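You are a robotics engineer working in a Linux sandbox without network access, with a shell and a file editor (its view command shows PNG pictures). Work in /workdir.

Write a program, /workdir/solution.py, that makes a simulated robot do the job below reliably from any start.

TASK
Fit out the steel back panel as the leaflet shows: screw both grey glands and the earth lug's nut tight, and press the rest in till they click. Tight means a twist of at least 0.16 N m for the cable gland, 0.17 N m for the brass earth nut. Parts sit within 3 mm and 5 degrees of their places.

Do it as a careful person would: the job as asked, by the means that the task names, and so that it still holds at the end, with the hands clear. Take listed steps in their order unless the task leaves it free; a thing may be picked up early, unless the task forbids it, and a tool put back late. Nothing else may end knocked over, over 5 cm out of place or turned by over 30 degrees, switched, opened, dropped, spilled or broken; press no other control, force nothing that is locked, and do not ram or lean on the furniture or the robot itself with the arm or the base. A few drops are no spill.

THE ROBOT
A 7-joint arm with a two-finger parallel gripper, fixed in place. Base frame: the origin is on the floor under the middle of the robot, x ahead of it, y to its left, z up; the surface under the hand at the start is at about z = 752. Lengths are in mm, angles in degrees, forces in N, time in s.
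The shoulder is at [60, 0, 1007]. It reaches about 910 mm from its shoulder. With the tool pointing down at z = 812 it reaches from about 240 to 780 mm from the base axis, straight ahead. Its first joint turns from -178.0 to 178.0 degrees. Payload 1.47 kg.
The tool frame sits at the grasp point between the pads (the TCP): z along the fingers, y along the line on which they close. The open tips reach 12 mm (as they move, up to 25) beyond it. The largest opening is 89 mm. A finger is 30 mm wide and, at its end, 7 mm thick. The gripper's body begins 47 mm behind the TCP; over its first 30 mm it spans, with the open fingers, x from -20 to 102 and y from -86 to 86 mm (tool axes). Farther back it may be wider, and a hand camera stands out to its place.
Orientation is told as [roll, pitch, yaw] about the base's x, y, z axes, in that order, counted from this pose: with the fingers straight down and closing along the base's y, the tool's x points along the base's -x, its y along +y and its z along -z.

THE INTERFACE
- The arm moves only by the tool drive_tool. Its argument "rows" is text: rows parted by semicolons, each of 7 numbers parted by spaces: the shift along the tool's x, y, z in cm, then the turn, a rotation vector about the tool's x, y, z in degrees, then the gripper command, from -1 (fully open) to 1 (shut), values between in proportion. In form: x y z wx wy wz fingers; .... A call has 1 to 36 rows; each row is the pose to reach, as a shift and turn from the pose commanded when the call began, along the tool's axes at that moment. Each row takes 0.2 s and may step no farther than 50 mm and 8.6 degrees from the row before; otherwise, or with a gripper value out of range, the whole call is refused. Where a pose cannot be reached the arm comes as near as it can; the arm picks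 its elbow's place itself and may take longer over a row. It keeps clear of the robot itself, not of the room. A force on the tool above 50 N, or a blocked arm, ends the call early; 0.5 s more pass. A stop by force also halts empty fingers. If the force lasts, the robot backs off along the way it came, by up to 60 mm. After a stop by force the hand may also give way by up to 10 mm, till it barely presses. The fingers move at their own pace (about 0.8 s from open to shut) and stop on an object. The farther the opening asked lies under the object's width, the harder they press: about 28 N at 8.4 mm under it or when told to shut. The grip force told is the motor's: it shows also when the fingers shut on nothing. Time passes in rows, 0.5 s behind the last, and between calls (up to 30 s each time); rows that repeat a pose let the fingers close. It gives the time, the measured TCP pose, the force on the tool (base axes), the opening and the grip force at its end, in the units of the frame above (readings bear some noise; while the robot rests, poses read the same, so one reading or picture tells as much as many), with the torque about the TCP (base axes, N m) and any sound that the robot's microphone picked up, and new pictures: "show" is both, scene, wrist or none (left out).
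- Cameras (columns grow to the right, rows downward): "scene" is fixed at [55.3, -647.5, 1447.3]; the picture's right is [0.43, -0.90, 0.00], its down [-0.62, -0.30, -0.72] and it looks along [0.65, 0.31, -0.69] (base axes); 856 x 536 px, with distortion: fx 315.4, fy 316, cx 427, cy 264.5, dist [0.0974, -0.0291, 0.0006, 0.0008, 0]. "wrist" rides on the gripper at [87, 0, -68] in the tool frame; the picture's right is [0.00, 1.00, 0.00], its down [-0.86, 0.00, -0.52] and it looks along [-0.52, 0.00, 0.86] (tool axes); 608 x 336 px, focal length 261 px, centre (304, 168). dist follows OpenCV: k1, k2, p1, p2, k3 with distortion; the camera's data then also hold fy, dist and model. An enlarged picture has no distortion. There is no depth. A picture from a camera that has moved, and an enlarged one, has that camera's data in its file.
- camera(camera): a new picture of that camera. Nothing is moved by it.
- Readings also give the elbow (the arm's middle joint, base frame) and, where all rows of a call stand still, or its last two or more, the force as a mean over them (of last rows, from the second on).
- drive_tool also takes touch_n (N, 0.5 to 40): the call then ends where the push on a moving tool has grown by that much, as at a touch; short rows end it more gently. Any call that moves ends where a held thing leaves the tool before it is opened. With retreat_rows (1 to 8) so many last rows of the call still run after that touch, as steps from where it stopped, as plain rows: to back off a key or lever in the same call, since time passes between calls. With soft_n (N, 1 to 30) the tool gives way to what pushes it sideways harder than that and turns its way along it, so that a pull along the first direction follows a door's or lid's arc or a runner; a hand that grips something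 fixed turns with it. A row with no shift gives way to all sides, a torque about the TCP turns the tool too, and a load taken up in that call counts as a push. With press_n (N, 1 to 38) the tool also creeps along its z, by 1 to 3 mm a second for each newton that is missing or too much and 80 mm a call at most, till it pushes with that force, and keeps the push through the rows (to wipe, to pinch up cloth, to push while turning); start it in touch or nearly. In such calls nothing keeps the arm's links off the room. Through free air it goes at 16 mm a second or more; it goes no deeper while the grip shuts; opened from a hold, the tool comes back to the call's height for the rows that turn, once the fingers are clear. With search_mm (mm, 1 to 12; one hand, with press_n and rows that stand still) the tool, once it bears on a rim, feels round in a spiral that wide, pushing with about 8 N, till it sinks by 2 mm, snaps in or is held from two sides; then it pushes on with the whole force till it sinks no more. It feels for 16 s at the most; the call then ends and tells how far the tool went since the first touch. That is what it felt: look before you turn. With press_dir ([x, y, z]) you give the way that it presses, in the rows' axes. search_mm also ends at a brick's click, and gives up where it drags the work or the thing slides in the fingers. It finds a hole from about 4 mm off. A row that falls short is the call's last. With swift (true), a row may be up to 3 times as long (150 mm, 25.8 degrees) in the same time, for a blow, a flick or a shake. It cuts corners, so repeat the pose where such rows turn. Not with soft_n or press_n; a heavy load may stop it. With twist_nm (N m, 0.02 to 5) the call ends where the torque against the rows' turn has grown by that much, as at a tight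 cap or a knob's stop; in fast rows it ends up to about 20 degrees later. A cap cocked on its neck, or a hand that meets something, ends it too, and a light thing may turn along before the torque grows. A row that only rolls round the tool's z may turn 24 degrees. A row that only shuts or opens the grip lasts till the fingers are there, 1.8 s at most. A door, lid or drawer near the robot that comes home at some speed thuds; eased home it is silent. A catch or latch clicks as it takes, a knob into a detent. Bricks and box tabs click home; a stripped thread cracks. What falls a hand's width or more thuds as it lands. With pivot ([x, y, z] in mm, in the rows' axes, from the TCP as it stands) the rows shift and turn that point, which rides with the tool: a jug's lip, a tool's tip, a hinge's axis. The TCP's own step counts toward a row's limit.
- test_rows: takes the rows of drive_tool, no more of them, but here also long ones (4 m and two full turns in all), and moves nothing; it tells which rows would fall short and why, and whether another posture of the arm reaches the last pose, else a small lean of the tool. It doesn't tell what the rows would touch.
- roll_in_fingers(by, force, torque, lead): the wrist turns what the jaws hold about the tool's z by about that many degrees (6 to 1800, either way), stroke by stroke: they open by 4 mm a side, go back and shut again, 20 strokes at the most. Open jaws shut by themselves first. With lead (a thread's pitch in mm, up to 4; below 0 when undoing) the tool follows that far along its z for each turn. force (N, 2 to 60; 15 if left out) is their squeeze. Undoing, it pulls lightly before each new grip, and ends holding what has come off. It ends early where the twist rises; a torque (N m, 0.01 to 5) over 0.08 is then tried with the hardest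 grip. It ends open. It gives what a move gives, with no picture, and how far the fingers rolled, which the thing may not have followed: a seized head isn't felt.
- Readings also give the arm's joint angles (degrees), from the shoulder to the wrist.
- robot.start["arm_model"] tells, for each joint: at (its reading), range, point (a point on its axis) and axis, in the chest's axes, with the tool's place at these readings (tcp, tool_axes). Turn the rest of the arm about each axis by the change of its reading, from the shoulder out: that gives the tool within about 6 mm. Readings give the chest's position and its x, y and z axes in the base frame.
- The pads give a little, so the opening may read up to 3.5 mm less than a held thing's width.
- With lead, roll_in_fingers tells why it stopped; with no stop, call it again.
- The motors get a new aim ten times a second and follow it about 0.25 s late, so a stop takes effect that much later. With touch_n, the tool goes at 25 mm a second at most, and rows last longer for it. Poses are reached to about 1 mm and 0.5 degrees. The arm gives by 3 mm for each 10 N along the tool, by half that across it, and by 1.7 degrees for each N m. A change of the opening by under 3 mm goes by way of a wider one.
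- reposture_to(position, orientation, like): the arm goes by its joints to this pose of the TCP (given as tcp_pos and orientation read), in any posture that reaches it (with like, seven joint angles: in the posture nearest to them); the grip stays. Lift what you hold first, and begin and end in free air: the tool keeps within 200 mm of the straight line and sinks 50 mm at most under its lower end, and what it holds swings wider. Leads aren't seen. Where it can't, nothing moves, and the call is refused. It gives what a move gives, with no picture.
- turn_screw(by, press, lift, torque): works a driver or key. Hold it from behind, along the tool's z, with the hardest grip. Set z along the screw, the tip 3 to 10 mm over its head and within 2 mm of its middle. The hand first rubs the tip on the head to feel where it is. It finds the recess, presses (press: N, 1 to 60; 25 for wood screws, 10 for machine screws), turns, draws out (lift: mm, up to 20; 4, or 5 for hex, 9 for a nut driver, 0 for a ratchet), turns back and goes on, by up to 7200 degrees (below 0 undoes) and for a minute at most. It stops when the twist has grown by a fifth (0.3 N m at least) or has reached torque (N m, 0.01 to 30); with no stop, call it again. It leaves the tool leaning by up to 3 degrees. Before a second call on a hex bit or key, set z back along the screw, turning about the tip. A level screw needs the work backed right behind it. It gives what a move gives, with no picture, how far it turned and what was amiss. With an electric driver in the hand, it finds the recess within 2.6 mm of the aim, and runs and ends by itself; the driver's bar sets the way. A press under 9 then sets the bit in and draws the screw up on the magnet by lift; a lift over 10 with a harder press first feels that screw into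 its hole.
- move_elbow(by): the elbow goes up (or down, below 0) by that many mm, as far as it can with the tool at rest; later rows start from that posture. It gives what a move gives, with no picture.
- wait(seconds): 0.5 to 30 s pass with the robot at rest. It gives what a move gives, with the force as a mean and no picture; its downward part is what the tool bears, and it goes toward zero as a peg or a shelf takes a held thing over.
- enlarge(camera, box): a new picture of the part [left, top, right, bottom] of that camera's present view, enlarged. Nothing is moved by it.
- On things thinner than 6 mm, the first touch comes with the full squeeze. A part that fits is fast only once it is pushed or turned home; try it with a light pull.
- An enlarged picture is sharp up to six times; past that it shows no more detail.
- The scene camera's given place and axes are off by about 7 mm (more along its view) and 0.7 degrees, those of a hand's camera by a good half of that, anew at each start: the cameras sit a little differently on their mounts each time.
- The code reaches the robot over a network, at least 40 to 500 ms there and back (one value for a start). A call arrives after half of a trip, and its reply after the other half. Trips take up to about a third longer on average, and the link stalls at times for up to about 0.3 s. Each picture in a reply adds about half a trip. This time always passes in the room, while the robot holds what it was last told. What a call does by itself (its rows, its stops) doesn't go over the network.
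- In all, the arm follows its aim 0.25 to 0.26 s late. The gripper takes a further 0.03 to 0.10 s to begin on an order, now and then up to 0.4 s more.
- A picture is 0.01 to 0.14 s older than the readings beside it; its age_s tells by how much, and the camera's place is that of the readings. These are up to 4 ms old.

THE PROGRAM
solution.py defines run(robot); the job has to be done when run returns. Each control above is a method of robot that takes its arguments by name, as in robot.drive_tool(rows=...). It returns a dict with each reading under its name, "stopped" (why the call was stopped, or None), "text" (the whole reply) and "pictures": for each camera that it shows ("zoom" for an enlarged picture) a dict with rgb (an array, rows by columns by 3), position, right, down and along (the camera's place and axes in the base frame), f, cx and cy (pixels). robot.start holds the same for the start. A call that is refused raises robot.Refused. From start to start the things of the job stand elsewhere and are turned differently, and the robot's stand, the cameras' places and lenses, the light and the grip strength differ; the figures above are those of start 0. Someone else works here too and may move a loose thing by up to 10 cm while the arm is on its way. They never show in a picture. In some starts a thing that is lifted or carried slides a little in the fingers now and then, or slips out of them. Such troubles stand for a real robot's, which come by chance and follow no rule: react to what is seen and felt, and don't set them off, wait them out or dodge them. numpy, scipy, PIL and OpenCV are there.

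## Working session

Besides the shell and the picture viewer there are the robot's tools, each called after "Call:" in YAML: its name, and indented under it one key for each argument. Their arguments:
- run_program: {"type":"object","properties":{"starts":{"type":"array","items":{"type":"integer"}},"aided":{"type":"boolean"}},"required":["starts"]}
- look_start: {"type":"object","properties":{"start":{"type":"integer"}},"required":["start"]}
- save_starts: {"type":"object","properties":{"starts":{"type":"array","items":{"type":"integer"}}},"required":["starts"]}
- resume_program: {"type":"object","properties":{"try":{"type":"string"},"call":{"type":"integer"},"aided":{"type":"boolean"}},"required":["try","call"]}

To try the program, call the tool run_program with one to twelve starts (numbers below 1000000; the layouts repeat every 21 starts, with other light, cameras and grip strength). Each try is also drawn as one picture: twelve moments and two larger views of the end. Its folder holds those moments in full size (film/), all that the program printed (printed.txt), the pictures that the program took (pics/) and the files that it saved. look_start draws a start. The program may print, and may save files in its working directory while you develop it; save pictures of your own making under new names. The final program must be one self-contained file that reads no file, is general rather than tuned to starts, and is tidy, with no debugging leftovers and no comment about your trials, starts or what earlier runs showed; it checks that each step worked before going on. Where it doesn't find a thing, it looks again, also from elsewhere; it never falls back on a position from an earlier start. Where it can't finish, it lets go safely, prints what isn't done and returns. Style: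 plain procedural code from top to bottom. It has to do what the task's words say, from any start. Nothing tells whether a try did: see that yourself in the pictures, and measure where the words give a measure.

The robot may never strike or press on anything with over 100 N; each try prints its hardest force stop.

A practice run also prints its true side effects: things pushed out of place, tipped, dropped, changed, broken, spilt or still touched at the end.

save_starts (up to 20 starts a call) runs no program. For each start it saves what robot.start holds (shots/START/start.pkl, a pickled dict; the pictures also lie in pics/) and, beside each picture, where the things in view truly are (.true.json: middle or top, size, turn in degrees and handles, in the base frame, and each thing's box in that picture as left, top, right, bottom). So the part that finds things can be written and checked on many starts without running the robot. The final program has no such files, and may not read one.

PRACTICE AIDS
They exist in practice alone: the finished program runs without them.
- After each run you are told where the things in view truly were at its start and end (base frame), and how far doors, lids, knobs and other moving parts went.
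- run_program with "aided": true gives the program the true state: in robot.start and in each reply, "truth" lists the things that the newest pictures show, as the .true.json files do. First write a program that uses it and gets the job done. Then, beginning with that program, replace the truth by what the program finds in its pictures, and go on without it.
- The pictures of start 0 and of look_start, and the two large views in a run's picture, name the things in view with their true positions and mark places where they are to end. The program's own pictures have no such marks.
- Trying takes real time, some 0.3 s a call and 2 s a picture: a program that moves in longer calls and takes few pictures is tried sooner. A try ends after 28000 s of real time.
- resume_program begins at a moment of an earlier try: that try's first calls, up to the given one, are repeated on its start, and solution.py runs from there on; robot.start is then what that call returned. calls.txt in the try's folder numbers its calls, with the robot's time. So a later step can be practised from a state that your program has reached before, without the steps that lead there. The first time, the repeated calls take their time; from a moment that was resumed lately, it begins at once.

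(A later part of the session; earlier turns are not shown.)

```bash
cd /workdir && cat src/c_world.py src/d_camera.py
```

```text
# ---------------------------------------------------------------- what stands in the way

def cells(uv):
    """Columns and rows of bench places in a height map."""
    return np.clip(np.rint(uv[..., :2] - MAP_CORNER), 0, np.array(MAP_SHAPE[::-1]) - 1).astype(np.int32)


def height_at(heights, uv):
    column, row = np.moveaxis(cells(np.asarray(uv)), -1, 0)
    return heights[row, column]


def draw_ground():
    """The height map of all that is fixed."""
    heights = np.zeros(MAP_SHAPE, np.float32)
    for u0, u1, v0, v1, h in JIG + BOARDS + [LUG_REST] + POCKETS + ROOM:
        cv2.rectangle(heights, *cells(np.array([[u0, v0], [u1, v1]])).tolist(), float(h), -1)
    for u, v, width in NESTS:
        cv2.circle(heights, cells(np.array([u, v])).tolist(), int(width / 2), NEST_FLOOR, -1)
    return heights


def map_places(origin, yaw):
    """Every cell's place along and behind a front edge, given by its middle and its turn."""
    v, u = np.indices(MAP_SHAPE, np.float32) + (MAP_CORNER - origin)[::-1, None, None].astype(np.float32)
    cos, sin = np.cos(np.radians(yaw)), np.sin(np.radians(yaw))
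    return u * cos + v * sin, v * cos - u * sin


def draw_part(heights, part):
    for points in outline_of(part):
        hull = cv2.convexHull(cells(points))
        left, top, width, height = cv2.boundingRect(hull)
        patch = heights[top:top + height, left:left + width]
        cover = cv2.fillConvexPoly(np.zeros_like(patch), hull - [left, top], float(points[:, 2].max()))
        np.maximum(patch, cover, out=patch)


def grow(heights, margin):
    return cv2.dilate(heights, cv2.getStructuringElement(cv2.MORPH_ELLIPSE, (2 * margin + 1,) * 2))


def update_world(target=None):
    """Height maps of all but a target part (plain and grown by each margin), and one for travel."""
    S.heights = np.maximum(S.ground, S.furniture)
    for part in S.parts:
        if part.solid and part is not target:
            draw_part(S.heights, part)
    S.grown = [grow(S.heights, margin) for margin in MARGINS]
    S.room = S.heights.copy()
    if target is not None:
        draw_part(S.room, target)
    S.room = grow(S.room, MARGINS[-1])


def outline_of(part):
    """A part's convex pieces in the bench frame; a wide post while its pose isn't known."""
    if part.kind:
        return [to_bench(part.p + piece @ part.R.T) for piece in KINDS[part.kind].pieces]
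    return [to_bench(part.p) + ring(60 if part.width > 45 else 21, 22)]


def box_points(xs, ys, zs, spacing):
    """Points all over the faces of a box."""
    grid = np.stack(np.meshgrid(*[np.linspace(a, b, int(np.ceil(abs(b - a) / spacing)) + 1)
                                  for a, b in (xs, ys, zs)], indexing="ij"), -1)
    inner = np.zeros(grid.shape[:3], bool)
    inner[1:-1, 1:-1, 1:-1] = True
    return grid[~inner]


def hand_points(opening):
    """Points on the fingers and on the rest of the hand, in the tool frame."""
    y, z = opening / 2, tip_reach(opening)
    finger = np.vstack([box_points((-15, 15), (y, y + 7), (z - 12, z), 3.5),
                        box_points((-15, 15), (y, y + 7), (z - 38, z - 16), 7),
                        box_points((-8, 8), (y + 12.5, y + 12.5), (z - 42, z - 8), 5)])
    link = np.vstack([box_points((-13, 13), (min(y + out, 86),) * 2, (z - back - 12, z - back), 13)
                      for out, back in ((14, 42), (26, 50), (38, 59), (49, 67))])
    body = np.vstack([link, link * [1, -1, 1], box_points((-20, 30), (-51, 51), (-90, -47), 15),
                      box_points((-38, 38), (-45, 45), (-240, -100), 20),
                      box_points((-55, -31), (-17, 17), (-117, -81), 12),
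                      box_points((45, 110), (-35, 35), (-105, -60), 15)])
    return np.vstack([finger, finger * [1, -1, 1]]), body


def gap(p, R, points, heights):
    """For each pose, the least height of points in the tool frame over a height map."""
    places = to_bench(p)[:, None] + points @ (R.transpose(0, 2, 1) @ S.axes)
    return (places[..., 2] - height_at(heights, places)).min(1)


def arm_clear(q):
    """Whether the wrist and the forearm stay off the room, for rows of joint angles."""
    joints = to_bench(forward(q)[3])
    middles = np.stack([joints[:, 6], joints[:, 5], 0.7 * joints[:, 5] + 0.3 * joints[:, 3]], 1)
    places = middles[:, :, None] + np.vstack([ring(62, -25, 10), ring(35, -62, 6)])
    return (places[..., 2] > height_at(S.room, places)).all((1, 2))


def hand_clear(p, R, above=12.0):
    """Whether the hand as it is now, with what it holds, has room to pass through poses."""
    fingers, body = hand_points(S.opening if S.held is None else S.reply["opening"])
    if S.held is not None:
        fingers = np.vstack([fingers, S.held.p + KINDS[S.held.kind].points @ S.held.R.T])
    return (gap(p, R, fingers[::3], S.room) > above) & (gap(p, R, body, S.room) > 4)


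def joint_line(q0, q1):
    return np.linspace(q0, q1, int(np.abs(q1 - q0)[:6].max() / 1.5 + abs(q1 - q0)[6] / 10) + 2)


def travel(p, R):
    """Goes to a pose in free air by the joints, over the top where the direct way is barred."""
    (goal,), (reachable,) = inverse(p, R)
    if not reachable:
        return False
    start = np.array(S.reply["joint angles"])
    for rise, inward in ((0, 0), (35, 0), (80, 0.08), (150, 0.15), (260, 0.25), (340, 0.35)):
        ends = np.array([S.p, p])
        ends += rise * Z - inward * (ends - S.shoulder - [300, 0, 0]) * [1, 1, 0]
        over, fine = inverse(ends, [S.R, R])
        stops = [start, *over[fine & (rise > 0)], goal]
        way = np.vstack([joint_line(a, b) for a, b in zip(stops, stops[1:])])
        places, axes = forward(way)[:2]
        leaving = np.linalg.norm(places - S.p, axis=1) + 3 * turn_between(axes, S.R) < 20
        if np.all(leaving | (hand_clear(places, axes) & arm_clear(way))):
            break
    else:
        return False
    for a, b in zip(stops, stops[1:]):
        legs = np.linspace(a, b, int(np.abs(b - a)[:6].max() / 65) + 2)[1:]
        for q, place, axes in zip(legs, *forward(legs)[:2]):
            if not reposture(place, axes, q):
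                return False
    return follow([(p, R)])


# ---------------------------------------------------------------- the hand camera

def corrected(picture, mount):
    """A picture whose camera data are put right by the mount's shift and turn."""
    axes = Rotation.from_matrix(np.array([picture[k] for k in ("right", "down", "along")]).T).as_matrix()
    return SimpleNamespace(given=picture, rgb=picture.get("rgb"), f=picture["f"],
                           centre=np.array([picture["cx"], picture["cy"]]) - 0.5,
                           at=picture["position"] + axes @ mount[:3],
                           axes=axes @ Rotation.from_rotvec(mount[3:], degrees=True).as_matrix())


def camera_at(p, R):
    """The hand camera as it would stand at a tool pose."""
    right, down, along = (R @ CAMERA_AXES).T
    return corrected(dict(position=p + R @ CAMERA_AT, right=right, down=down, along=along,
                          f=FOCAL, cx=WIDTH / 2, cy=HEIGHT / 2), S.mount)


def project(view, points):
    local = (points - view.at) @ view.axes
    return view.centre + view.f * local[..., :2] / np.maximum(local[..., 2:], 1)


def rays(view, pixels):
    flat = (np.asarray(pixels, float) - view.centre) / view.f
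    return np.concatenate([flat, np.ones_like(flat[..., :1])], -1) @ view.axes.T


def hit_level(view, pixels, z):
    """Where the rays through pixels meet a level plane."""
    way = rays(view, pixels)
    return view.at + way * (z - view.at[2]) / np.minimum(way[..., 2:], -0.02)


def sample(image, pixels, border=0):
    """An image's values at an array (rows by columns by 2) of pixel places."""
    return cv2.remap(image, np.clip(pixels, -9, 2000).astype(np.float32), None, cv2.INTER_LINEAR,
                     borderValue=(border,) * 4)


def zoom(times, pixel):
    """An enlarged picture round a pixel of the hand camera's present view."""
    half = np.array([WIDTH, HEIGHT]) / 2 / np.clip(times, 1, 6)
    middle = np.clip(pixel, half, [WIDTH, HEIGHT] - half)
    box = [int(round(edge)) for edge in np.r_[middle - half, middle + half]]
    return corrected(S.robot.enlarge(camera="wrist", box=box)["pictures"]["zoom"], S.mount)


def zoom_on(point, span):
    """An enlarged picture of a point, about span mm high."""
    view = camera_at(S.p, S.R)
    depth = (point - view.at) @ view.axes[:, 2]
    return zoom(HEIGHT * depth / (FOCAL * span), project(view, point))


def view_pose(eye, target, yaw, row=101):
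    """The tool pose with the camera at eye and the target in the given row of its picture."""
    R = turn(Z, yaw) @ DOWN
    R = swing(R @ CAMERA_AXES @ [0, (row - HEIGHT / 2) / FOCAL, 1], target - eye) @ R
    return eye - R @ CAMERA_AT, R


# ---------------------------------------------------------------- finding the panel

def dark_spots(view):
    """Pixel places and areas of small dark spots on a bright ground."""
    grey = view.rgb.mean(2).astype(np.float32)
    ground = cv2.morphologyEx(grey, cv2.MORPH_CLOSE, np.ones((21, 21), np.uint8))
    _, _, stats, middles = cv2.connectedComponentsWithStats(
        ((grey < 0.68 * ground) & (ground > 90)).astype(np.uint8))
    width, height, area = stats[:, 2:].T
    keep = (area >= 5) & (area < 300) & (area > 0.6 * width * height)
    keep &= np.maximum(width, height) < 2.2 * np.minimum(width, height)
    return middles[keep], area[keep]


def match_panel(view):
    """Sets the bench frame from the panel's holes, if the picture shows their pattern."""
    pixels, areas = dark_spots(view)
    if len(pixels) < 8:
        return False
    level = view.at[2] - 480
    seen = hit_level(view, pixels, level)
    widths = 2 * np.sqrt(areas / np.pi) * ((seen - view.at) @ view.axes[:, 2]) / view.f
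    spots, holes = seen[:, 0] + 1j * seen[:, 1], HOLES[:, 0] + 1j * HOLES[:, 1]
    one, other = np.nonzero(~np.eye(len(spots), dtype=bool))
    best = (0, None)
    for a, b in ((0, 2), (1, 3), (2, 4), (0, 4), (1, 8), (3, 9)):
        factor = (spots[one] - spots[other]) / (holes[a] - holes[b])
        fits = (np.abs(np.abs(factor) - 1) < 0.25) & (widths[one] > 11) & (widths[other] > 9)
        placed = spots[one][fits, None] + factor[fits, None] * (holes - holes[a])
        gaps = np.abs(placed[..., None] - spots)
        scores = np.clip(1.5 - gaps.min(2) / 4, 0, 1).sum(1)
        if len(scores) and scores.max() > best[0]:
            best = (scores.max(), gaps[scores.argmax()])
    if best[0] < 8.5:
        return False
    used = best[1].min(1) < 5
    (factor, middle), *_ = np.linalg.lstsq(np.c_[holes[used], np.ones(used.sum())],
                                           spots[best[1].argmin(1)[used]], rcond=None)
    top = view.at + (np.array([middle.real, middle.imag, level]) - view.at) / abs(factor)
    S.origin, S.axes = top - PANEL_TOP * Z, turn(Z, np.degrees(np.angle(factor)))
    return True


def hole_pixels(view, slack):
    """Which of the panel's holes a picture shows clearly, and at which pixels."""
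    found = []
    for k, (u, v, width) in enumerate(HOLES):
        half = width / 2 + slack
        du, dv = np.meshgrid(*[np.arange(-half, half, 0.3)] * 2)
        patch = sample(view.rgb, project(view, on_bench(u + du, v + dv, PANEL_TOP))).mean(2)
        rim = np.r_[patch[0], patch[-1], patch[:, 0], patch[:, -1]]
        ground, floor = np.median(rim), np.percentile(patch, 4)
        dark = np.clip((0.8 - (patch - floor) / max(ground - floor, 1)) / 0.5, 0, 1)
        area = dark.sum() * 0.3 ** 2 / (np.pi * width ** 2 / 4)
        if rim.min() > 0.72 * ground and floor < 0.5 * ground and 0.75 < area < 1.35:
            middle = on_bench(u + np.average(du, weights=dark), v + np.average(dv, weights=dark), PANEL_TOP)
            found.append((k, project(view, middle)))
    return found


def calibrate(views):
    """Fits the camera's mount and the bench frame to the holes; returns the mean miss in mm."""
    def misses(x):
        axes, out = turn(Z, x[9]), [0.01 * x[:3], 0.1 * x[3:6]]
        for view, found in zip(views, seen):
            holes = np.c_[HOLES[[k for k, _ in found], :2], np.zeros(len(found))] @ axes.T + x[6:9]
            pixels = np.reshape([pixel for _, pixel in found], (-1, 2))
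            out.append((hit_level(corrected(view.given, x[:6]), pixels, x[8]) - holes)[:, :2].ravel())
        return np.concatenate(out)

    for slack in (13, 7, 5):
        seen = [hole_pixels(corrected(view.given, S.mount), slack) for view in views]
        if sum(len(found) >= 3 for found in seen) < 5:
            return np.inf
        yaw = np.degrees(np.arctan2(S.axes[1, 0], S.axes[0, 0]))
        fit = least_squares(misses, np.r_[S.mount, S.origin + PANEL_TOP * Z, yaw], loss="soft_l1", f_scale=0.3)
        S.mount, S.origin, S.axes = fit.x[:6], fit.x[6:9] - PANEL_TOP * Z, turn(Z, fit.x[9])
    return np.abs(fit.fun[6:]).mean()


def bench_yaw():
    """The tool's yaw at which the hand camera stands on the wall's side."""
    return np.degrees(np.arctan2(S.axes[1, 1], S.axes[0, 1])) + 180


def locate_panel():
    """Looks round from high up for the panel, then measures it and the camera's mount."""
    first = azimuth(S.p) / 2
    for bearing in first + np.array([0, -35, 35, -70, 70, 0, -15, 15, -105, 105]):
        eye = S.shoulder + turn(Z, bearing) @ [500, 0, 250]
        p, R = view_pose(eye, eye - Z, bearing + 180, 125)
        if not reposture(p, R, inverse(p, R)[0][0]):
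            continue
        set_fingers(FULL_OPENING)
        if not match_panel(zoom(1, [0, 0])):
            continue
        views = []
        for u, v, h, yaw in ((0, -30, 430, 0), (150, -60, 430, 80), (110, -70, 230, 110), (0, -10, 240, 0),
                             (-110, -70, 230, -110), (-150, -60, 430, -80)):
            if travel(*view_pose(on_bench(u, v, h), on_bench(0, 0, PANEL_TOP), bench_yaw() + yaw, 125)):
                views += [zoom_on(on_bench(end, 0, PANEL_TOP), 230) for end in (-90, 90)]
        if calibrate(views) < 0.4:
            S.dev_cal = [view.given for view in views]  # DEV
            return True
    return False


def overview(stations):
    """Two wide pictures from each station, given as the bench place that it looks at."""
    views = []
    for u, v in stations:
        target, eye = on_bench(u, v), on_bench(u, v, 490)
        out = (eye - S.shoulder) * [1, 1, 0]
        eye += unit(out) * np.clip(np.linalg.norm(out), 340, 600) - out
        if travel(*view_pose(eye, target, bench_yaw())):
            views += [zoom(1.66, [column, 0]) for column in (0, WIDTH)]
    return views
```

```bash
cd /workdir && cat src/e_parts.py src/f_survey.py
```

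```text
# ---------------------------------------------------------------- the parts' shapes
# A part's frame has its origin at the tip of the stem and z up along it.

def ring(radius, z, sides=32):
    turns = np.arange(sides) * 2 * np.pi / sides
    return np.c_[radius * np.cos(turns), radius * np.sin(turns), np.full(sides, float(z))]


def oblong(length, width, z):
    return np.array([[x * length / 2, y * width / 2, z] for x, y in ((1, 1), (-1, 1), (-1, -1), (1, -1))])


def lathe(*profile, sides=32):
    """The corners of a round or six-sided piece, from (radius, z) pairs."""
    return np.vstack([ring(radius, z, sides) for radius, z in profile])


def slab(*profile):
    """The corners of a four-sided piece, from (length, width, z) triples."""
    return np.vstack([oblong(*level) for level in profile])


def shape(colour, pieces, bare=(), marks=(), **facts):
    """A kind of part from convex pieces. Bare pieces lack its colour; marks are loops on its faces."""
    lines, planes = [], []
    for k, corners in enumerate([*pieces, *bare]):
        hull = ConvexHull(corners)
        planes.append(np.unique(hull.equations.round(6), axis=0))
        for face, (triangle, others) in enumerate(zip(hull.simplices, hull.neighbors)):
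            for corner, other in enumerate(others):
                normals = hull.equations[[face, other], :3]
                if face < other and angle(*normals) > 1:
                    lines.append((*corners[np.delete(triangle, corner)], *normals,
                                  angle(*normals) > 22, k < len(pieces)))
    for loop, normal in marks:
        lines += [(a, b, normal, normal, True, False) for a, b in zip(loop, np.roll(loop, 1, 0))]
    samples = []
    for a, b, *rest in lines:
        length = np.linalg.norm(b - a)
        count = int(np.ceil(length / 3))
        samples += [(a + (b - a) * (k + 0.5) / count, unit(b - a), length / count, *rest) for k in range(count)]
    names = ("at", "along", "length", "one", "other", "crease", "coloured")
    edges = SimpleNamespace(**{name: np.array(values) for name, values in zip(names, zip(*samples))})
    points = np.vstack([*pieces, *bare])
    return SimpleNamespace(colour=colour, pieces=[*pieces, *bare], edges=edges, planes=planes,
                           points=np.vstack([points, edges.at[::4]]),
                           middle=(points.min(0) + points.max(0)) / 2, girth=0.7 * np.ptp(points, axis=0).sum(), **facts)


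def lamp(colour):
    return shape(colour, [lathe((11.4, 9.2), (11.4, 19.4)), lathe((9.3, 19.4), (9.3, 24.6), (5.8, 28.7))],
                 bare=[lathe((6, 0), (7.8, 2), (7.8, 9.2))], period=0, seat=9.2, holds=[(9.2, 19.4, 22.8, 0)])


TUNNEL = np.array([[11.9, 5, 10.3], [11.9, -5, 10.3], [11.9, -5, 19.3], [11.9, 5, 19.3]])
LUG_EYE = -24.0 * X  # the middle of the lug's ring, from its sleeve
# period: the turn after which a part looks the same (0 if it is round).
# seat: z of the shoulder that comes to rest on the panel.
# holds: bands for the pads, as z from, z to, width, and the turn of the closing line from y.
KINDS = {
    "gland": shape("white", [lathe((8.8, 0), (9.8, 1.2), (9.8, 7.8)), lathe((15.6, 7.8), (15.6, 13.8), sides=6),
                             lathe((10.5, 13.8), (10.5, 16.6)), lathe((14.5, 16.6), (14.5, 28.7), sides=6),
                             lathe((12.4, 28.7), (11.5, 32.6), (8.2, 35.7))], marks=[(ring(5, 35.7, 16), Z)],
                   period=60, seat=7.8, holds=[(16.6, 28.7, 25.2, 0), (16.6, 28.7, 29, 30)]),
    "grommet": shape("blue", [lathe((8, 0), (9.9, 2.3), (9.9, 6.4)), lathe((15, 6.4), (15, 15.4)),
                              lathe((10.8, 15.4), (10.8, 18.3)), lathe((8.2, 18.3), (8.2, 22)),
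                              lathe((5.3, 22), (5.3, 25))], period=0, seat=6.4, holds=[(6.4, 15.4, 30, 0)]),
    "clip": shape("white", [slab((9.4, 5.4, 0), (12, 8, 1.3), (12, 8, 7.2)), slab((23.8, 15.8, 7.2), (23.8, 15.8, 21.5))],
                  marks=[(TUNNEL, X), (TUNNEL * [-1, 1, 1], -X)],
                  period=180, seat=7.2, holds=[(7.2, 21.5, 16, 0), (7.2, 21.5, 24, 90)]),
    "grille": shape("black", [slab((80, 40, 0), (83, 43, 2), (83, 43, 7)), slab((94, 54, 7), (94, 54, 17))],
                    period=180, seat=7, holds=[(7, 17, 54, 0)]),
    "green lamp": lamp("green"),
    "red lamp": lamp("red"),
    "lug": shape("sleeve", [slab((21.6, 9, 0), (24, 11.4, 1.2), (24, 11.4, 7.6), (21.6, 9, 8.8))],
                 bare=[lathe((7.3, 0), (7.3, 1.2)) + LUG_EYE],
                 marks=[(ring(3.7, 1.2, 16) + LUG_EYE, Z), (oblong(25, 4, 8.8), Z)],
                 period=360, seat=0, holds=[(0, 8.8, 12, 0)]),
    "nut": shape("brass", [lathe((6.6, 0), (6.6, 9.8)), lathe((11.6, 9.8), (11.6, 19))],
                 marks=[(ring(3.6, 19, 16), Z), (ring(3.6, 0, 16), -Z)], period=0, seat=9.8, holds=[(9.8, 19, 23.8, 0)]),
    "buffer": shape("black", [lathe((3, 0), (4.7, 2.5), (4.7, 7.5)), lathe((13, 7.5), (13, 16.3), (11.4, 20.2))],
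                    period=0, seat=7.5, holds=[(7.5, 16.3, 26, 0)]),
}


# ---------------------------------------------------------------- colours

def ramp(value, zero, one):
    return np.clip((value - zero) / (one - zero), 0, 1)


def on_level(views, images, points):
    """What each view's image shows at an array of points; NaN outside its picture."""
    return np.array([sample(np.float32(image), project(view, points), np.nan)
                     for view, image in zip(views, images)])


def white_balance(views):
    """Gains for red, green and blue that take the cast out, judged by the plywood boards."""
    u, v = np.meshgrid(np.r_[-390:-290:10, 340:390:10], np.r_[-10:50:10])
    wood = on_level(views, [view.rgb for view in views], on_bench(u, v, BOARD_TOP))
    return np.float32([1.09, 1, 0.79] / np.nanmedian(wood / (wood[..., 1:2] + 1), (0, 1, 2)))


def colours(view, blur=0.8):
    """How much each pixel looks like each material, from 0 to 1."""
    r, g, b = np.moveaxis(cv2.GaussianBlur(view.rgb * S.balance, None, blur) + 2, 2, 0)
    red, blue = r / g, b / g
    mat = ramp(red, 0.85, 0.75) * ramp(blue, 0.66, 0.72) * ramp(blue, 1.05, 0.95)
    wood = ramp(red, 0.95, 1.02) * ramp(blue, 0.62, 0.7) * ramp(blue, 0.9, 0.84)
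    known = np.r_[g[mat > 0.5], g[wood > 0.5] / 1.75]
    light = g / (np.median(known) if len(known) > 3000 else 100)
    plain = ramp(red, 0.74, 0.9) * ramp(red, 1.35, 1.15) * ramp(blue, 0.82, 0.92) * ramp(blue, 1.4, 1.2)
    return dict(black=plain * ramp(light, 1.0, 0.75), white=plain * ramp(light, 0.6, 0.9),
                blue=ramp(blue, 1.15, 1.5), red=ramp(red, 1.35, 1.8),
                green=ramp(blue, 0.74, 0.62) * ramp(red, 0.8, 0.65),
                brass=ramp(blue, 0.66, 0.52) * ramp(red, 0.6, 0.78) * ramp(red, 1.8, 1.5),
                sleeve=ramp(blue, 0.68, 0.55) * ramp(red, 1.25, 1.1))


# ---------------------------------------------------------------- the survey

def find_front_edge(seen, places, width, ends, u_range):
    """Middle, turn and clearness of a box's front edge, from its colour on the mat's level."""
    along, side = np.linspace(6 - width / 2, width / 2 - 6, 24), np.linspace(6, 60, 10)
    inner, outer = (np.concatenate([along + 1j * inset] + [end * (width / 2 - inset) + 1j * side for end in ends])
                    for inset in (4, -4))
    u, v, yaw = (a.ravel() for a in np.meshgrid(np.arange(*u_range, 4), np.arange(150, 330, 3), np.arange(-20, 21)))
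    scores = 0
    for spots, sign in ((inner, 1), (outer, -1)):
        at = (u + 1j * v - complex(*places[0, 0]))[:, None] + np.exp(1j * np.radians(yaw))[:, None] * spots
        index = np.array([at.imag, at.real], np.float32) / (places[0, 1, 0] - places[0, 0, 0])
        scores = scores + sign * ndimage.map_coordinates(seen, index, order=1).mean(1)
    best = scores.argmax()
    return np.array([u[best], v[best]]), yaw[best], scores[best]


def place_furniture(views, maps):
    """Puts the leaflet and the bin into the height map; False where one isn't made out."""
    places = np.stack(np.meshgrid(np.arange(-600.0, 600, 3), np.arange(100.0, 440, 3)), -1)
    points = on_bench(places[..., 0], places[..., 1], 1)
    white, yellow = (np.nan_to_num(np.fmin.reduce(on_level(views, images, points)))
                     for images in ([m["white"] for m in maps], [m["brass"] + m["white"] for m in maps]))
    leaflet = find_front_edge(white, places, LEAFLET_SIZE[0], (-1, 1), (-100, 120))
    box = find_front_edge(yellow, places, BIN_SIZE[0], (-1,), (380, 540))
    along, behind = map_places(*leaflet[:2])
    slope = np.minimum((behind + 5) / np.tan(np.radians(LEAFLET_LEAN)), LEAFLET_SIZE[2])
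    S.furniture = np.float32(np.where((np.abs(along) < LEAFLET_SIZE[0] / 2 + 4) & (behind > -5), slope, 0))
    along, behind = map_places(*box[:2])
    S.furniture[(along > -BIN_SIZE[0] / 2 - 10) & (behind > -20)] = BIN_SIZE[2]
    return min(leaflet[2], box[2]) > 0.3


def spot_parts(views, maps):
    """Places on the bench that show a part's colour, the clearest first."""
    step = 2.0
    places = np.stack(np.meshgrid(np.arange(MAT[0] + 10, MAT[1] - 10, step), np.arange(MAT[2], MAT[3], step)), -1)
    ground = height_at(S.ground, places)
    points = on_bench(places[..., 0], places[..., 1], np.where(ndimage.maximum_filter(ground, 5) > 7, 22.0, 15.0))
    free = ndimage.maximum_filter(np.maximum(99 * height_at(S.furniture, places), ground), 3) < 20
    hollow = ndimage.maximum_filter(ground == NEST_FLOOR, 3)
    spots = []
    for colour in ("black", "white", "blue", "red", "green", "brass"):
        seen = np.sort(on_level(views, [m[colour] for m in maps], points), 0)
        rank = np.isfinite(seen).sum(0) // (5 if colour == "white" else 2)  # glare shows in some views only
        shown = np.nan_to_num(np.take_along_axis(seen, rank[None], 0)[0]) * free
        weight = 1 - 0.9 * (hollow & (colour == "black"))
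        score = ndimage.gaussian_filter(shown * weight, 7 / step) / ndimage.gaussian_filter(weight, 7 / step)
        inside = ndimage.distance_transform_edt(ndimage.binary_closing(shown > 0.4, iterations=2)) * step
        score += 0.02 * ndimage.gaussian_filter(inside, 3)
        peaks = np.argwhere((score == ndimage.maximum_filter(score, 11)) & (score > 0.08) & free)
        if colour == "white":
            score -= 3 * np.maximum(ndimage.gaussian_filter(shown, 30 / step) - 0.14, 0)
        for peak in sorted(map(tuple, peaks), key=lambda peak: -inside[peak]):
            if all(spot.colour != colour or np.linalg.norm(spot.p - points[peak]) > 0.8 * spot.width for spot in spots):
                spots.append(SimpleNamespace(colour=colour, kind=None, p=points[peak], R=None, score=score[peak],
                                             width=max(2 * inside[peak], 20), solid=score[peak] > 0.45))
    return sorted(spots, key=lambda spot: -spot.score)
```

```bash
cd /workdir && cat src/g_look.py e1.py dev.py; cat viz/a.txt | head -120
```

```text
# ---------------------------------------------------------------- fitting a part's shape to pictures

def prepare(view, kind):
    """A view with its picture made ready for fitting: colour, and likeness to the part, sharp and soft."""
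    layers = np.dstack([view.rgb * S.balance, colours(view)[kind.colour]]).astype(np.float32)
    return SimpleNamespace(**vars(view), sharp=cv2.GaussianBlur(layers, None, 0.9), soft=cv2.GaussianBlur(layers, None, 2.5))


def visible_edges(kind, p, R, eye):
    """Points on the edges that an eye sees, the directions across them, their weights, and which bound the colour."""
    edges, eye = kind.edges, (eye - p) @ R
    front, other_front = (np.sum((eye - edges.at) * normal, 1) > 0 for normal in (edges.one, edges.other))
    use = np.nonzero((front != other_front) | (front & edges.crease))[0]
    at, way = edges.at[use], unit(eye - edges.at[use])
    hidden, inner = np.zeros((2, len(use)), bool)
    for planes in kind.planes:
        slope = way @ planes[:, :3].T
        meet = -(at @ planes[:, :3].T + planes[:, 3] + 0.2) / np.where(np.abs(slope) < 1e-6, 1e-6, slope)
        enter, leave = np.where(slope < 0, meet, -999).max(1), np.where(slope >= 0, meet, 999).min(1)
        hidden |= (enter < leave) & (leave > 0.1)
        inner |= enter < leave
    use, way, outer = use[~hidden], way[~hidden], ~inner[~hidden]
    across = np.cross(edges.along[use], way)
    weight = edges.length[use] * np.linalg.norm(across, axis=1) * np.where(outer, 1, 0.5)
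    across = unit(across * np.sign(np.sum(across * (edges.one + edges.other)[use], 1) + 1e-9)[:, None])
    return p + edges.at[use] @ R.T, across @ R.T, weight, outer & edges.coloured[use]


def contrast(one, other):
    """How far two colours lie apart, hue counting more than brightness."""
    change = one[..., :3] - other[..., :3]
    grey = change.mean(-1, keepdims=True)
    return np.linalg.norm(0.6 * grey + 1.5 * (change - grey), axis=-1)


def find_edges(view, at, across, bounds, reach):
    """How far across each model edge the picture's edge lies, and how sure that is."""
    spacing = max(np.mean(np.linalg.norm(at - view.at, axis=1)) / view.f, 0.2)
    steps = spacing * np.arange(-int(reach / spacing) - 6, int(reach / spacing) + 7)
    pixels = project(view, at[:, None] + across[:, None] * steps[:, None])
    seen = sample(view.sharp, pixels, np.nan)
    change = np.nan_to_num(contrast(seen[:, :-2], seen[:, 2:]))
    before, middle, after = change[:, 3:-5], change[:, 4:-4], change[:, 5:-3]
    level = np.nan_to_num(seen[:, 5:-5, 1]) + 25
    sure = np.tanh((middle - 0.6 * np.minimum(change[:, :-8], change[:, 8:])) / level / 0.07)
    inside, outside = np.nan_to_num(seen[:, 1:-9, 3]), np.nan_to_num(seen[:, 9:-1, 3])
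    sure *= np.where(bounds[:, None], 0.1 + 0.3 * inside + 0.6 * np.clip(inside - outside, 0, 1), 0.7)
    sure *= (middle >= before) & (middle > after)
    offsets = steps[5:-5] + spacing * np.clip(0.5 * (after - before) / (2 * middle - after - before + 1e-6), -0.5, 0.5)
    best = np.arange(len(at)), np.argmax(sure * np.exp(-2 * (offsets / (reach + 0.3)) ** 2), 1)
    return offsets[best], np.maximum(sure[best], 0)


def refine(kind, p, R, views, reaches, loose=(5, 5, 5, 30, 30, 30), frame=np.eye(3), resting=True):
    """Moves a pose till the part's edges lie on the pictures' edges; also gives each view's score.

    loose tells how far it is likely to shift along and turn about the frame's axes.
    """
    stiffness = np.diag(1 / np.r_[loose[:3], np.radians(loose[3:])] ** 2)
    moved = np.zeros(6)
    for reach in reaches:
        middle = p + R @ kind.middle
        normal, pull, scores = stiffness.copy(), -stiffness @ moved, []
        for view in views:
            at, across, weight, bounds = visible_edges(kind, p, R, view.at)
            offsets, sure = find_edges(view, at, across, bounds & resting, reach)
            usual = weight.sum() / 2 + kind.girth
            if resting:
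                weight = weight * in_sight(at + 0.7 * Z, view.at)
            scores.append((sure * np.exp(-2 * offsets ** 2) - 0.15) @ weight / usual)
            J = np.hstack([across @ frame, np.cross(at - middle, across) @ frame])
            trust = weight * sure ** 2 / (1 + (2.5 * offsets / reach) ** 2) / (0.3 * reach + 0.3) ** 2
            normal += J.T * trust @ J
            pull += J.T @ (trust * offsets)
        step = np.linalg.solve(normal, pull)
        moved += step
        R = Rotation.from_rotvec(frame @ step[3:]).as_matrix() @ R
        p = middle + frame @ step[:3] - R @ kind.middle
    return p, R, np.array(scores)


def attitudes(kind):
    """Ways that a part of this kind may be turned as it lies."""
    period, flat = kind.period, kind.middle[2] < 9
    for tilt in (0, 180):
        for spin in np.arange(0, period, 12 if flat or period < 90 else 22.5) if period else [0]:
            yield turn(Z, spin) @ turn(Y, tilt)
    for tilt in () if flat else (45, 90) if period else (22, 45, 68, 92):
        for bearing in range(0, 360, 30):
            for spin in (0, period / 2) if period else [0]:
                yield turn(Z, bearing) @ turn(Y, tilt) @ turn(Z, spin)


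def rest_height(kind, R, middles, heights):
    """How high a part's middle lies when it rests on a height map, at bench places of its middle."""
    points = (kind.points - kind.middle) @ R.T @ S.axes
    points = points[np.argsort(points[:, 2])[:int(0.7 * len(points)):2]]
    return (height_at(heights, middles[:, None, :2] + points[:, :2]) - points[:, 2]).max(1)


def rough_poses(kind, views, point, spread):
    """The best place for each attitude on a coarse grid round a point, as (score, p, R)."""
    low, high = -grow(-S.ground, 3), grow(S.ground, 2)
    grid = np.stack(np.meshgrid(*[np.arange(-half, half + 1, 2.5) for half in spread], [0]), -1).reshape(-1, 3)
    grid = (grid + to_bench(point)) * [1, 1, 0]
    found = []
    for R in attitudes(kind):
        lowest, highest = (rest_height(kind, R, grid, heights) for heights in (low, high))
        middles = np.vstack([(grid + (lowest + up)[:, None] * Z)[lowest + up < highest + 1] for up in (0, 3, 6, 9, 12)])
        middles = on_bench(*middles.T)
        score, nominal = 0, middles.mean(0)
        for view in views:
            at, across, weight, bounds = (a[::3] for a in visible_edges(kind, nominal - R @ kind.middle, R, view.at))
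            places = (middles - nominal)[:, None] + at
            inside, outside = (sample(view.soft, project(view, places + side * across)) for side in (-1.2, 1.2))
            edge = np.tanh(contrast(inside, outside) / (inside[..., 1] + outside[..., 1] + 50) / 0.06)
            match = 0.4 * edge + bounds * (0.8 * inside[..., 3] - 0.6 * outside[..., 3])
            score += match @ weight / weight.sum() / len(views)
        found.append((score.max(), middles[score.argmax()] - R @ kind.middle, R))
    return sorted(found, key=lambda pose: -pose[0])


def fit_pose(kind, views, point, spread):
    """The pose in which a part of this kind best explains the pictures, as (score, p, R)."""
    views = [prepare(view, kind) for view in views]
    low, high = -grow(-S.ground, 1), grow(S.heights, 1)

    def polish(p, R):
        p, R, scores = refine(kind, p, R, views, (3, 2.5, 2, 1.5, 1.2, 1, 0.7))
        middle = to_bench(p + R @ kind.middle)[None]
        lowest, highest = (rest_height(kind, R, middle, heights)[0] for heights in (low, high))
        afloat = max(lowest - middle[0, 2], middle[0, 2] - highest)
        return scores.mean() - 0.05 * np.clip(afloat - 0.8, 0, 3), p, R

    rough = rough_poses(kind, views, point, spread)
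    rough.insert(0, next(pose for pose in rough if pose[2][2, 2] > 0.99))
    best = max((polish(p, R) for _, p, R in rough[:9]), key=lambda fit: fit[0])
    if best[0] < CLEAR_FIT:
        best = max([best] + [polish(p, R) for _, p, R in rough[9:20]], key=lambda fit: fit[0])
    if best[0] < CLEAR_FIT or best[2][2, 2] < 0.999:
        for axis in np.vstack([np.eye(3), -np.eye(3)] * 2):
            _, p, R = best
            turned = turn(axis, 16) @ R
            best = max(best, polish(p + (R - turned) @ kind.middle, turned), key=lambda fit: fit[0])
    return best


# ---------------------------------------------------------------- a close look

def in_sight(points, eyes):
    """Whether nothing in the height map stands between points and eyes."""
    start = to_bench(points)
    way = unit(to_bench(eyes) - start)
    steps = np.array([1.5, 3, 5, 8, 12, 17, 24, 33, 45, 60, 85, 120, 160])
    places = start[..., None, :] + way[..., None, :] * steps[:, None]
    return (places[..., 2] > height_at(S.heights, places)).all(-1)


def viewpoints(target, count):
    """Tool poses from which the hand camera sees a point from well apart, in a handy order."""
    poses, eyes, costs = [], [], []
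    for bearing in range(0, 360, 20):
        for slant, dear in ((42, 0), (28, 12), (54, 8)):
            eye = target + 195 * turn(Z, bearing) @ turn(Y, slant) @ Z
            for roll in (0, -50, 50, -110, 110, 180):
                poses.append(view_pose(eye, target, bearing + 180 + roll, 150))
                eyes.append(eye)
                costs.append(dear + abs(roll) / 10)
    p, R, eyes = np.array([pose[0] for pose in poses]), np.array([pose[1] for pose in poses]), np.array(eyes)
    q, usable = inverse(p, R)
    usable &= hand_clear(p, R, 20) & arm_clear(q) & in_sight(target + 8 * Z, eyes)
    costs = np.array(costs) + 15 * ~in_sight(target - 8 * Z, eyes) + 1000 * ~usable
    apart, now, chosen = np.full(len(p), 60.0), np.array(S.reply["joint angles"]), []
    for _ in range(count):
        best = np.argmin(costs - apart + np.abs(q - now).sum(1) / 25)
        if usable[best]:
            chosen.append((p[best], R[best]))
        apart, now = np.minimum(apart, angle(eyes - target, eyes[best] - target)), q[best]
    return chosen
import pickle,time
def run(robot):
    S.robot,S.heard,S.opening,S.mount,S.held,S.parts=robot,[],FULL_OPENING,np.zeros(6),None,[]
    S.shoulder=np.array(robot.start['chest position'])+np.array(robot.start['arm_model']['point'][0])@np.array(robot.start['chest axes'])
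    take(robot.start)
    S.ground=draw_ground(); S.furniture=np.float32(map_places(np.array([0,140]),0)[1]>0)*270
    update_world()
    ok=locate_panel()
    views=overview([(-420,-140),(-140,-140),(140,-140),(420,-140),(480,70),(200,70),(-200,70),(-480,70),(-380,270),(0,200),(380,270)])
    pickle.dump(dict(mount=S.mount,origin=S.origin,axes=S.axes,views=[v.given for v in views],cal=S.dev_cal,start={k:v for k,v in robot.start.items() if k!='pictures'}),open('survey.pkl','wb'))
    S.balance=white_balance(views); maps=[colours(v) for v in views]
    place_furniture(views,maps); sp=spot_parts(views,maps)
    S.parts=[]
    for c,n in (('black',6),('white',5),('blue',3),('red',1),('green',1),('brass',1)): S.parts+=[s for s in sp if s.colour==c][:n]
    S.parts.append(SimpleNamespace(colour='lug',kind=None,p=on_bench(283,95,27),width=40,solid=False,score=1))
    out=[]; T={}; bad=0
    for part in sorted(S.parts,key=lambda s:to_bench(s.p)[0]):
        update_world(part)
        L=[]; tr=[]
        for p,R in viewpoints(part.p,3):
            if travel(p,R):
                r=zoom_on(part.p,150 if part.width>40 else 80); L.append(r.given)
            else: bad+=1
        tr=S.robot.camera(camera='wrist').get('truth') if part.colour=='brass' else None
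        out.append(dict(colour=part.colour,p=part.p,width=part.width,score=part.score,views=L,truth=tr))
    pickle.dump(out,open('close.pkl','wb'))
    print('done',ok,S.origin.round(1),len(views),bad,[len(o['views']) for o in out if len(o['views'])<3])
import pickle,glob,json,sys,re
from types import SimpleNamespace
G={}
def load(files=('a_head','b_arm','c_world','d_camera','e_parts','f_survey','g_look','h_grasp')):
    import os
    for f in files:
        if os.path.exists(f'/workdir/src/{f}.py'): exec(compile(open(f'/workdir/src/{f}.py').read(),f,'exec'),G)
    return SimpleNamespace(**G)
def setup(M,d):
    import numpy as np
    S=M.S; S.mount,S.origin,S.axes=d['mount'],d['origin'],d['axes']
    S.robot=SimpleNamespace(start=d['start'])
    S.shoulder=np.array(d['start']['chest position'])+np.array(d['start']['arm_model']['point'][0])@np.array(d['start']['chest axes'])
    return [M.corrected(p,S.mount) for p in d['views']]
def survey(M,k):
    f=sorted(glob.glob(f'/workdir/runs/*_start{k}/survey.pkl'))[-1]
    d=pickle.load(open(f,'rb')); return setup(M,d)
def truth(k):
    L=[]
    for c in ('scene','wrist'):
        for t in json.load(open(f'/workdir/shots/{k%21}/pics/000_{c}.true.json'))['things']:
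            if not any(t['name']==o['name'] and t['centre']==o['centre'] for o in L): L.append(t)
    return L
11 mean e [ 0.6 -0.2  0.6]
   11:4 buffer 0.09 tilt 63 none
   11:7 buffer 0.53 tilt 42/43 e [-0.  -0.3 -0.1]
   11:10 nut 0.63 tilt 1 none
12 mean e [ 0.1 -0.5  0.6]
   12:4 buffer 0.18 tilt 42/41 e [ 0.6 -1.1  0.5]
   12:5 buffer -0.11 tilt 23 none
   12:10 clip 0.74 (gland 0.05) tilt 91/90 e [ 0.2 -0.7  0.2]
   12:15 nut 0.53 tilt 1 none
   12:17 green lamp 0.55 tilt 179/180 e [ 0.4 -0.3  0.4]
13 mean e [ 0.2  0.3 -0.4]
   13:4 buffer 0.24 tilt 3/0 e [ 0.8  0.7 -0.1]
   13:6 grille 0.40 (buffer 0.05) tilt 3/3 e [ 0.4 -0.1 -1.2] yaw -0.7
   13:12 buffer -0.10 tilt 57 none
   13:13 nut 0.20 tilt 2 none
16 mean e [1.  0.2 0.3]
   16:0 buffer 0.62 tilt 4/0 e [1.3 0.1 0.3]
   16:3 buffer 0.27 tilt 41/41 e [0.5 0.1 0.1]
   16:5 buffer 0.22 tilt 13/9 e [ 0.7 -0.8  0.4]
   16:6 buffer 0.63 tilt 3/0 e [1.2 0.2 0.4]
   16:10 buffer 0.00 tilt 89 none
   16:14 gland 0.55 (clip 0.22) tilt 93/93 e [ 0.6 -0.7 -0. ]
```

```bash
cd /workdir; ls runs | tail -30; cat last.sh; ls runs/017_start12 runs/017_start12/* | head -40; cat t_all.py; nproc; free -m
```

```text
008_start0
009_start0
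010_start0
011_start0
012_start0
013_start0
014_start0
014_start21
015_start0
015_start8
016_start0
016_start1
016_start2
016_start3
016_start4
016_start5
016_start6
016_start7
016_start8
016_start9
017_start10
017_start11
017_start12
017_start13
017_start14
017_start15
017_start16
017_start17
017_start18
017_start19
ls -d /workdir/runs/* | tail -${1:-1}
runs/017_start12/calls.txt
runs/017_start12/close.pkl
runs/017_start12/film.png
runs/017_start12/printed.txt
runs/017_start12/solution.py
runs/017_start12/survey.pkl

runs/017_start12:
calls.txt
close.pkl
film
film.png
pics
printed.txt
solution.py
survey.pkl

runs/017_start12/film:
00_0s.png
01_19s.png
02_41s.png
03_60s.png
04_85s.png
05_113s.png
06_138s.png
07_176s.png
08_211s.png
09_249s.png
10_311s.png
11_358s.png

runs/017_start12/pics:
000_scene.json
000_scene.png
000_wrist.json
000_wrist.png
004_zoom.json
004_zoom.png
007_zoom.json
007_zoom.png
import pickle,sys
from t_fit import *
for k in sys.argv[1:]:
    out=run(int(k))
    pickle.dump([{a:(b if a!='views' else [v.given for v in b]) for a,b in o.items()} for o in out]+[dict(mount=S.mount,origin=S.origin,axes=S.axes,balance=S.balance)],open(f'viz/fit{k}.pkl','wb'))
    E=np.array([o['e'] for o in out if 'none' not in o['s'] and o['tt']['tilt']==0]); print(k,'mean e',np.median(E,0).round(1))
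    for o in out:
        if 'none' in o['s'] or 'WRONG' in o['s'] or o['tt']['tilt']>0 or o['sc']<0.38 or np.abs(o['e']-np.median(E,0)).max()>1.5 or (M.angle(o['R'][:,2],M.Z)>3): print('  ',o['s'])
2
               total        used        free      shared  buff/cache   available
Mem:            3987         341        3181          13         705        3646
Swap:              0           0           0
```

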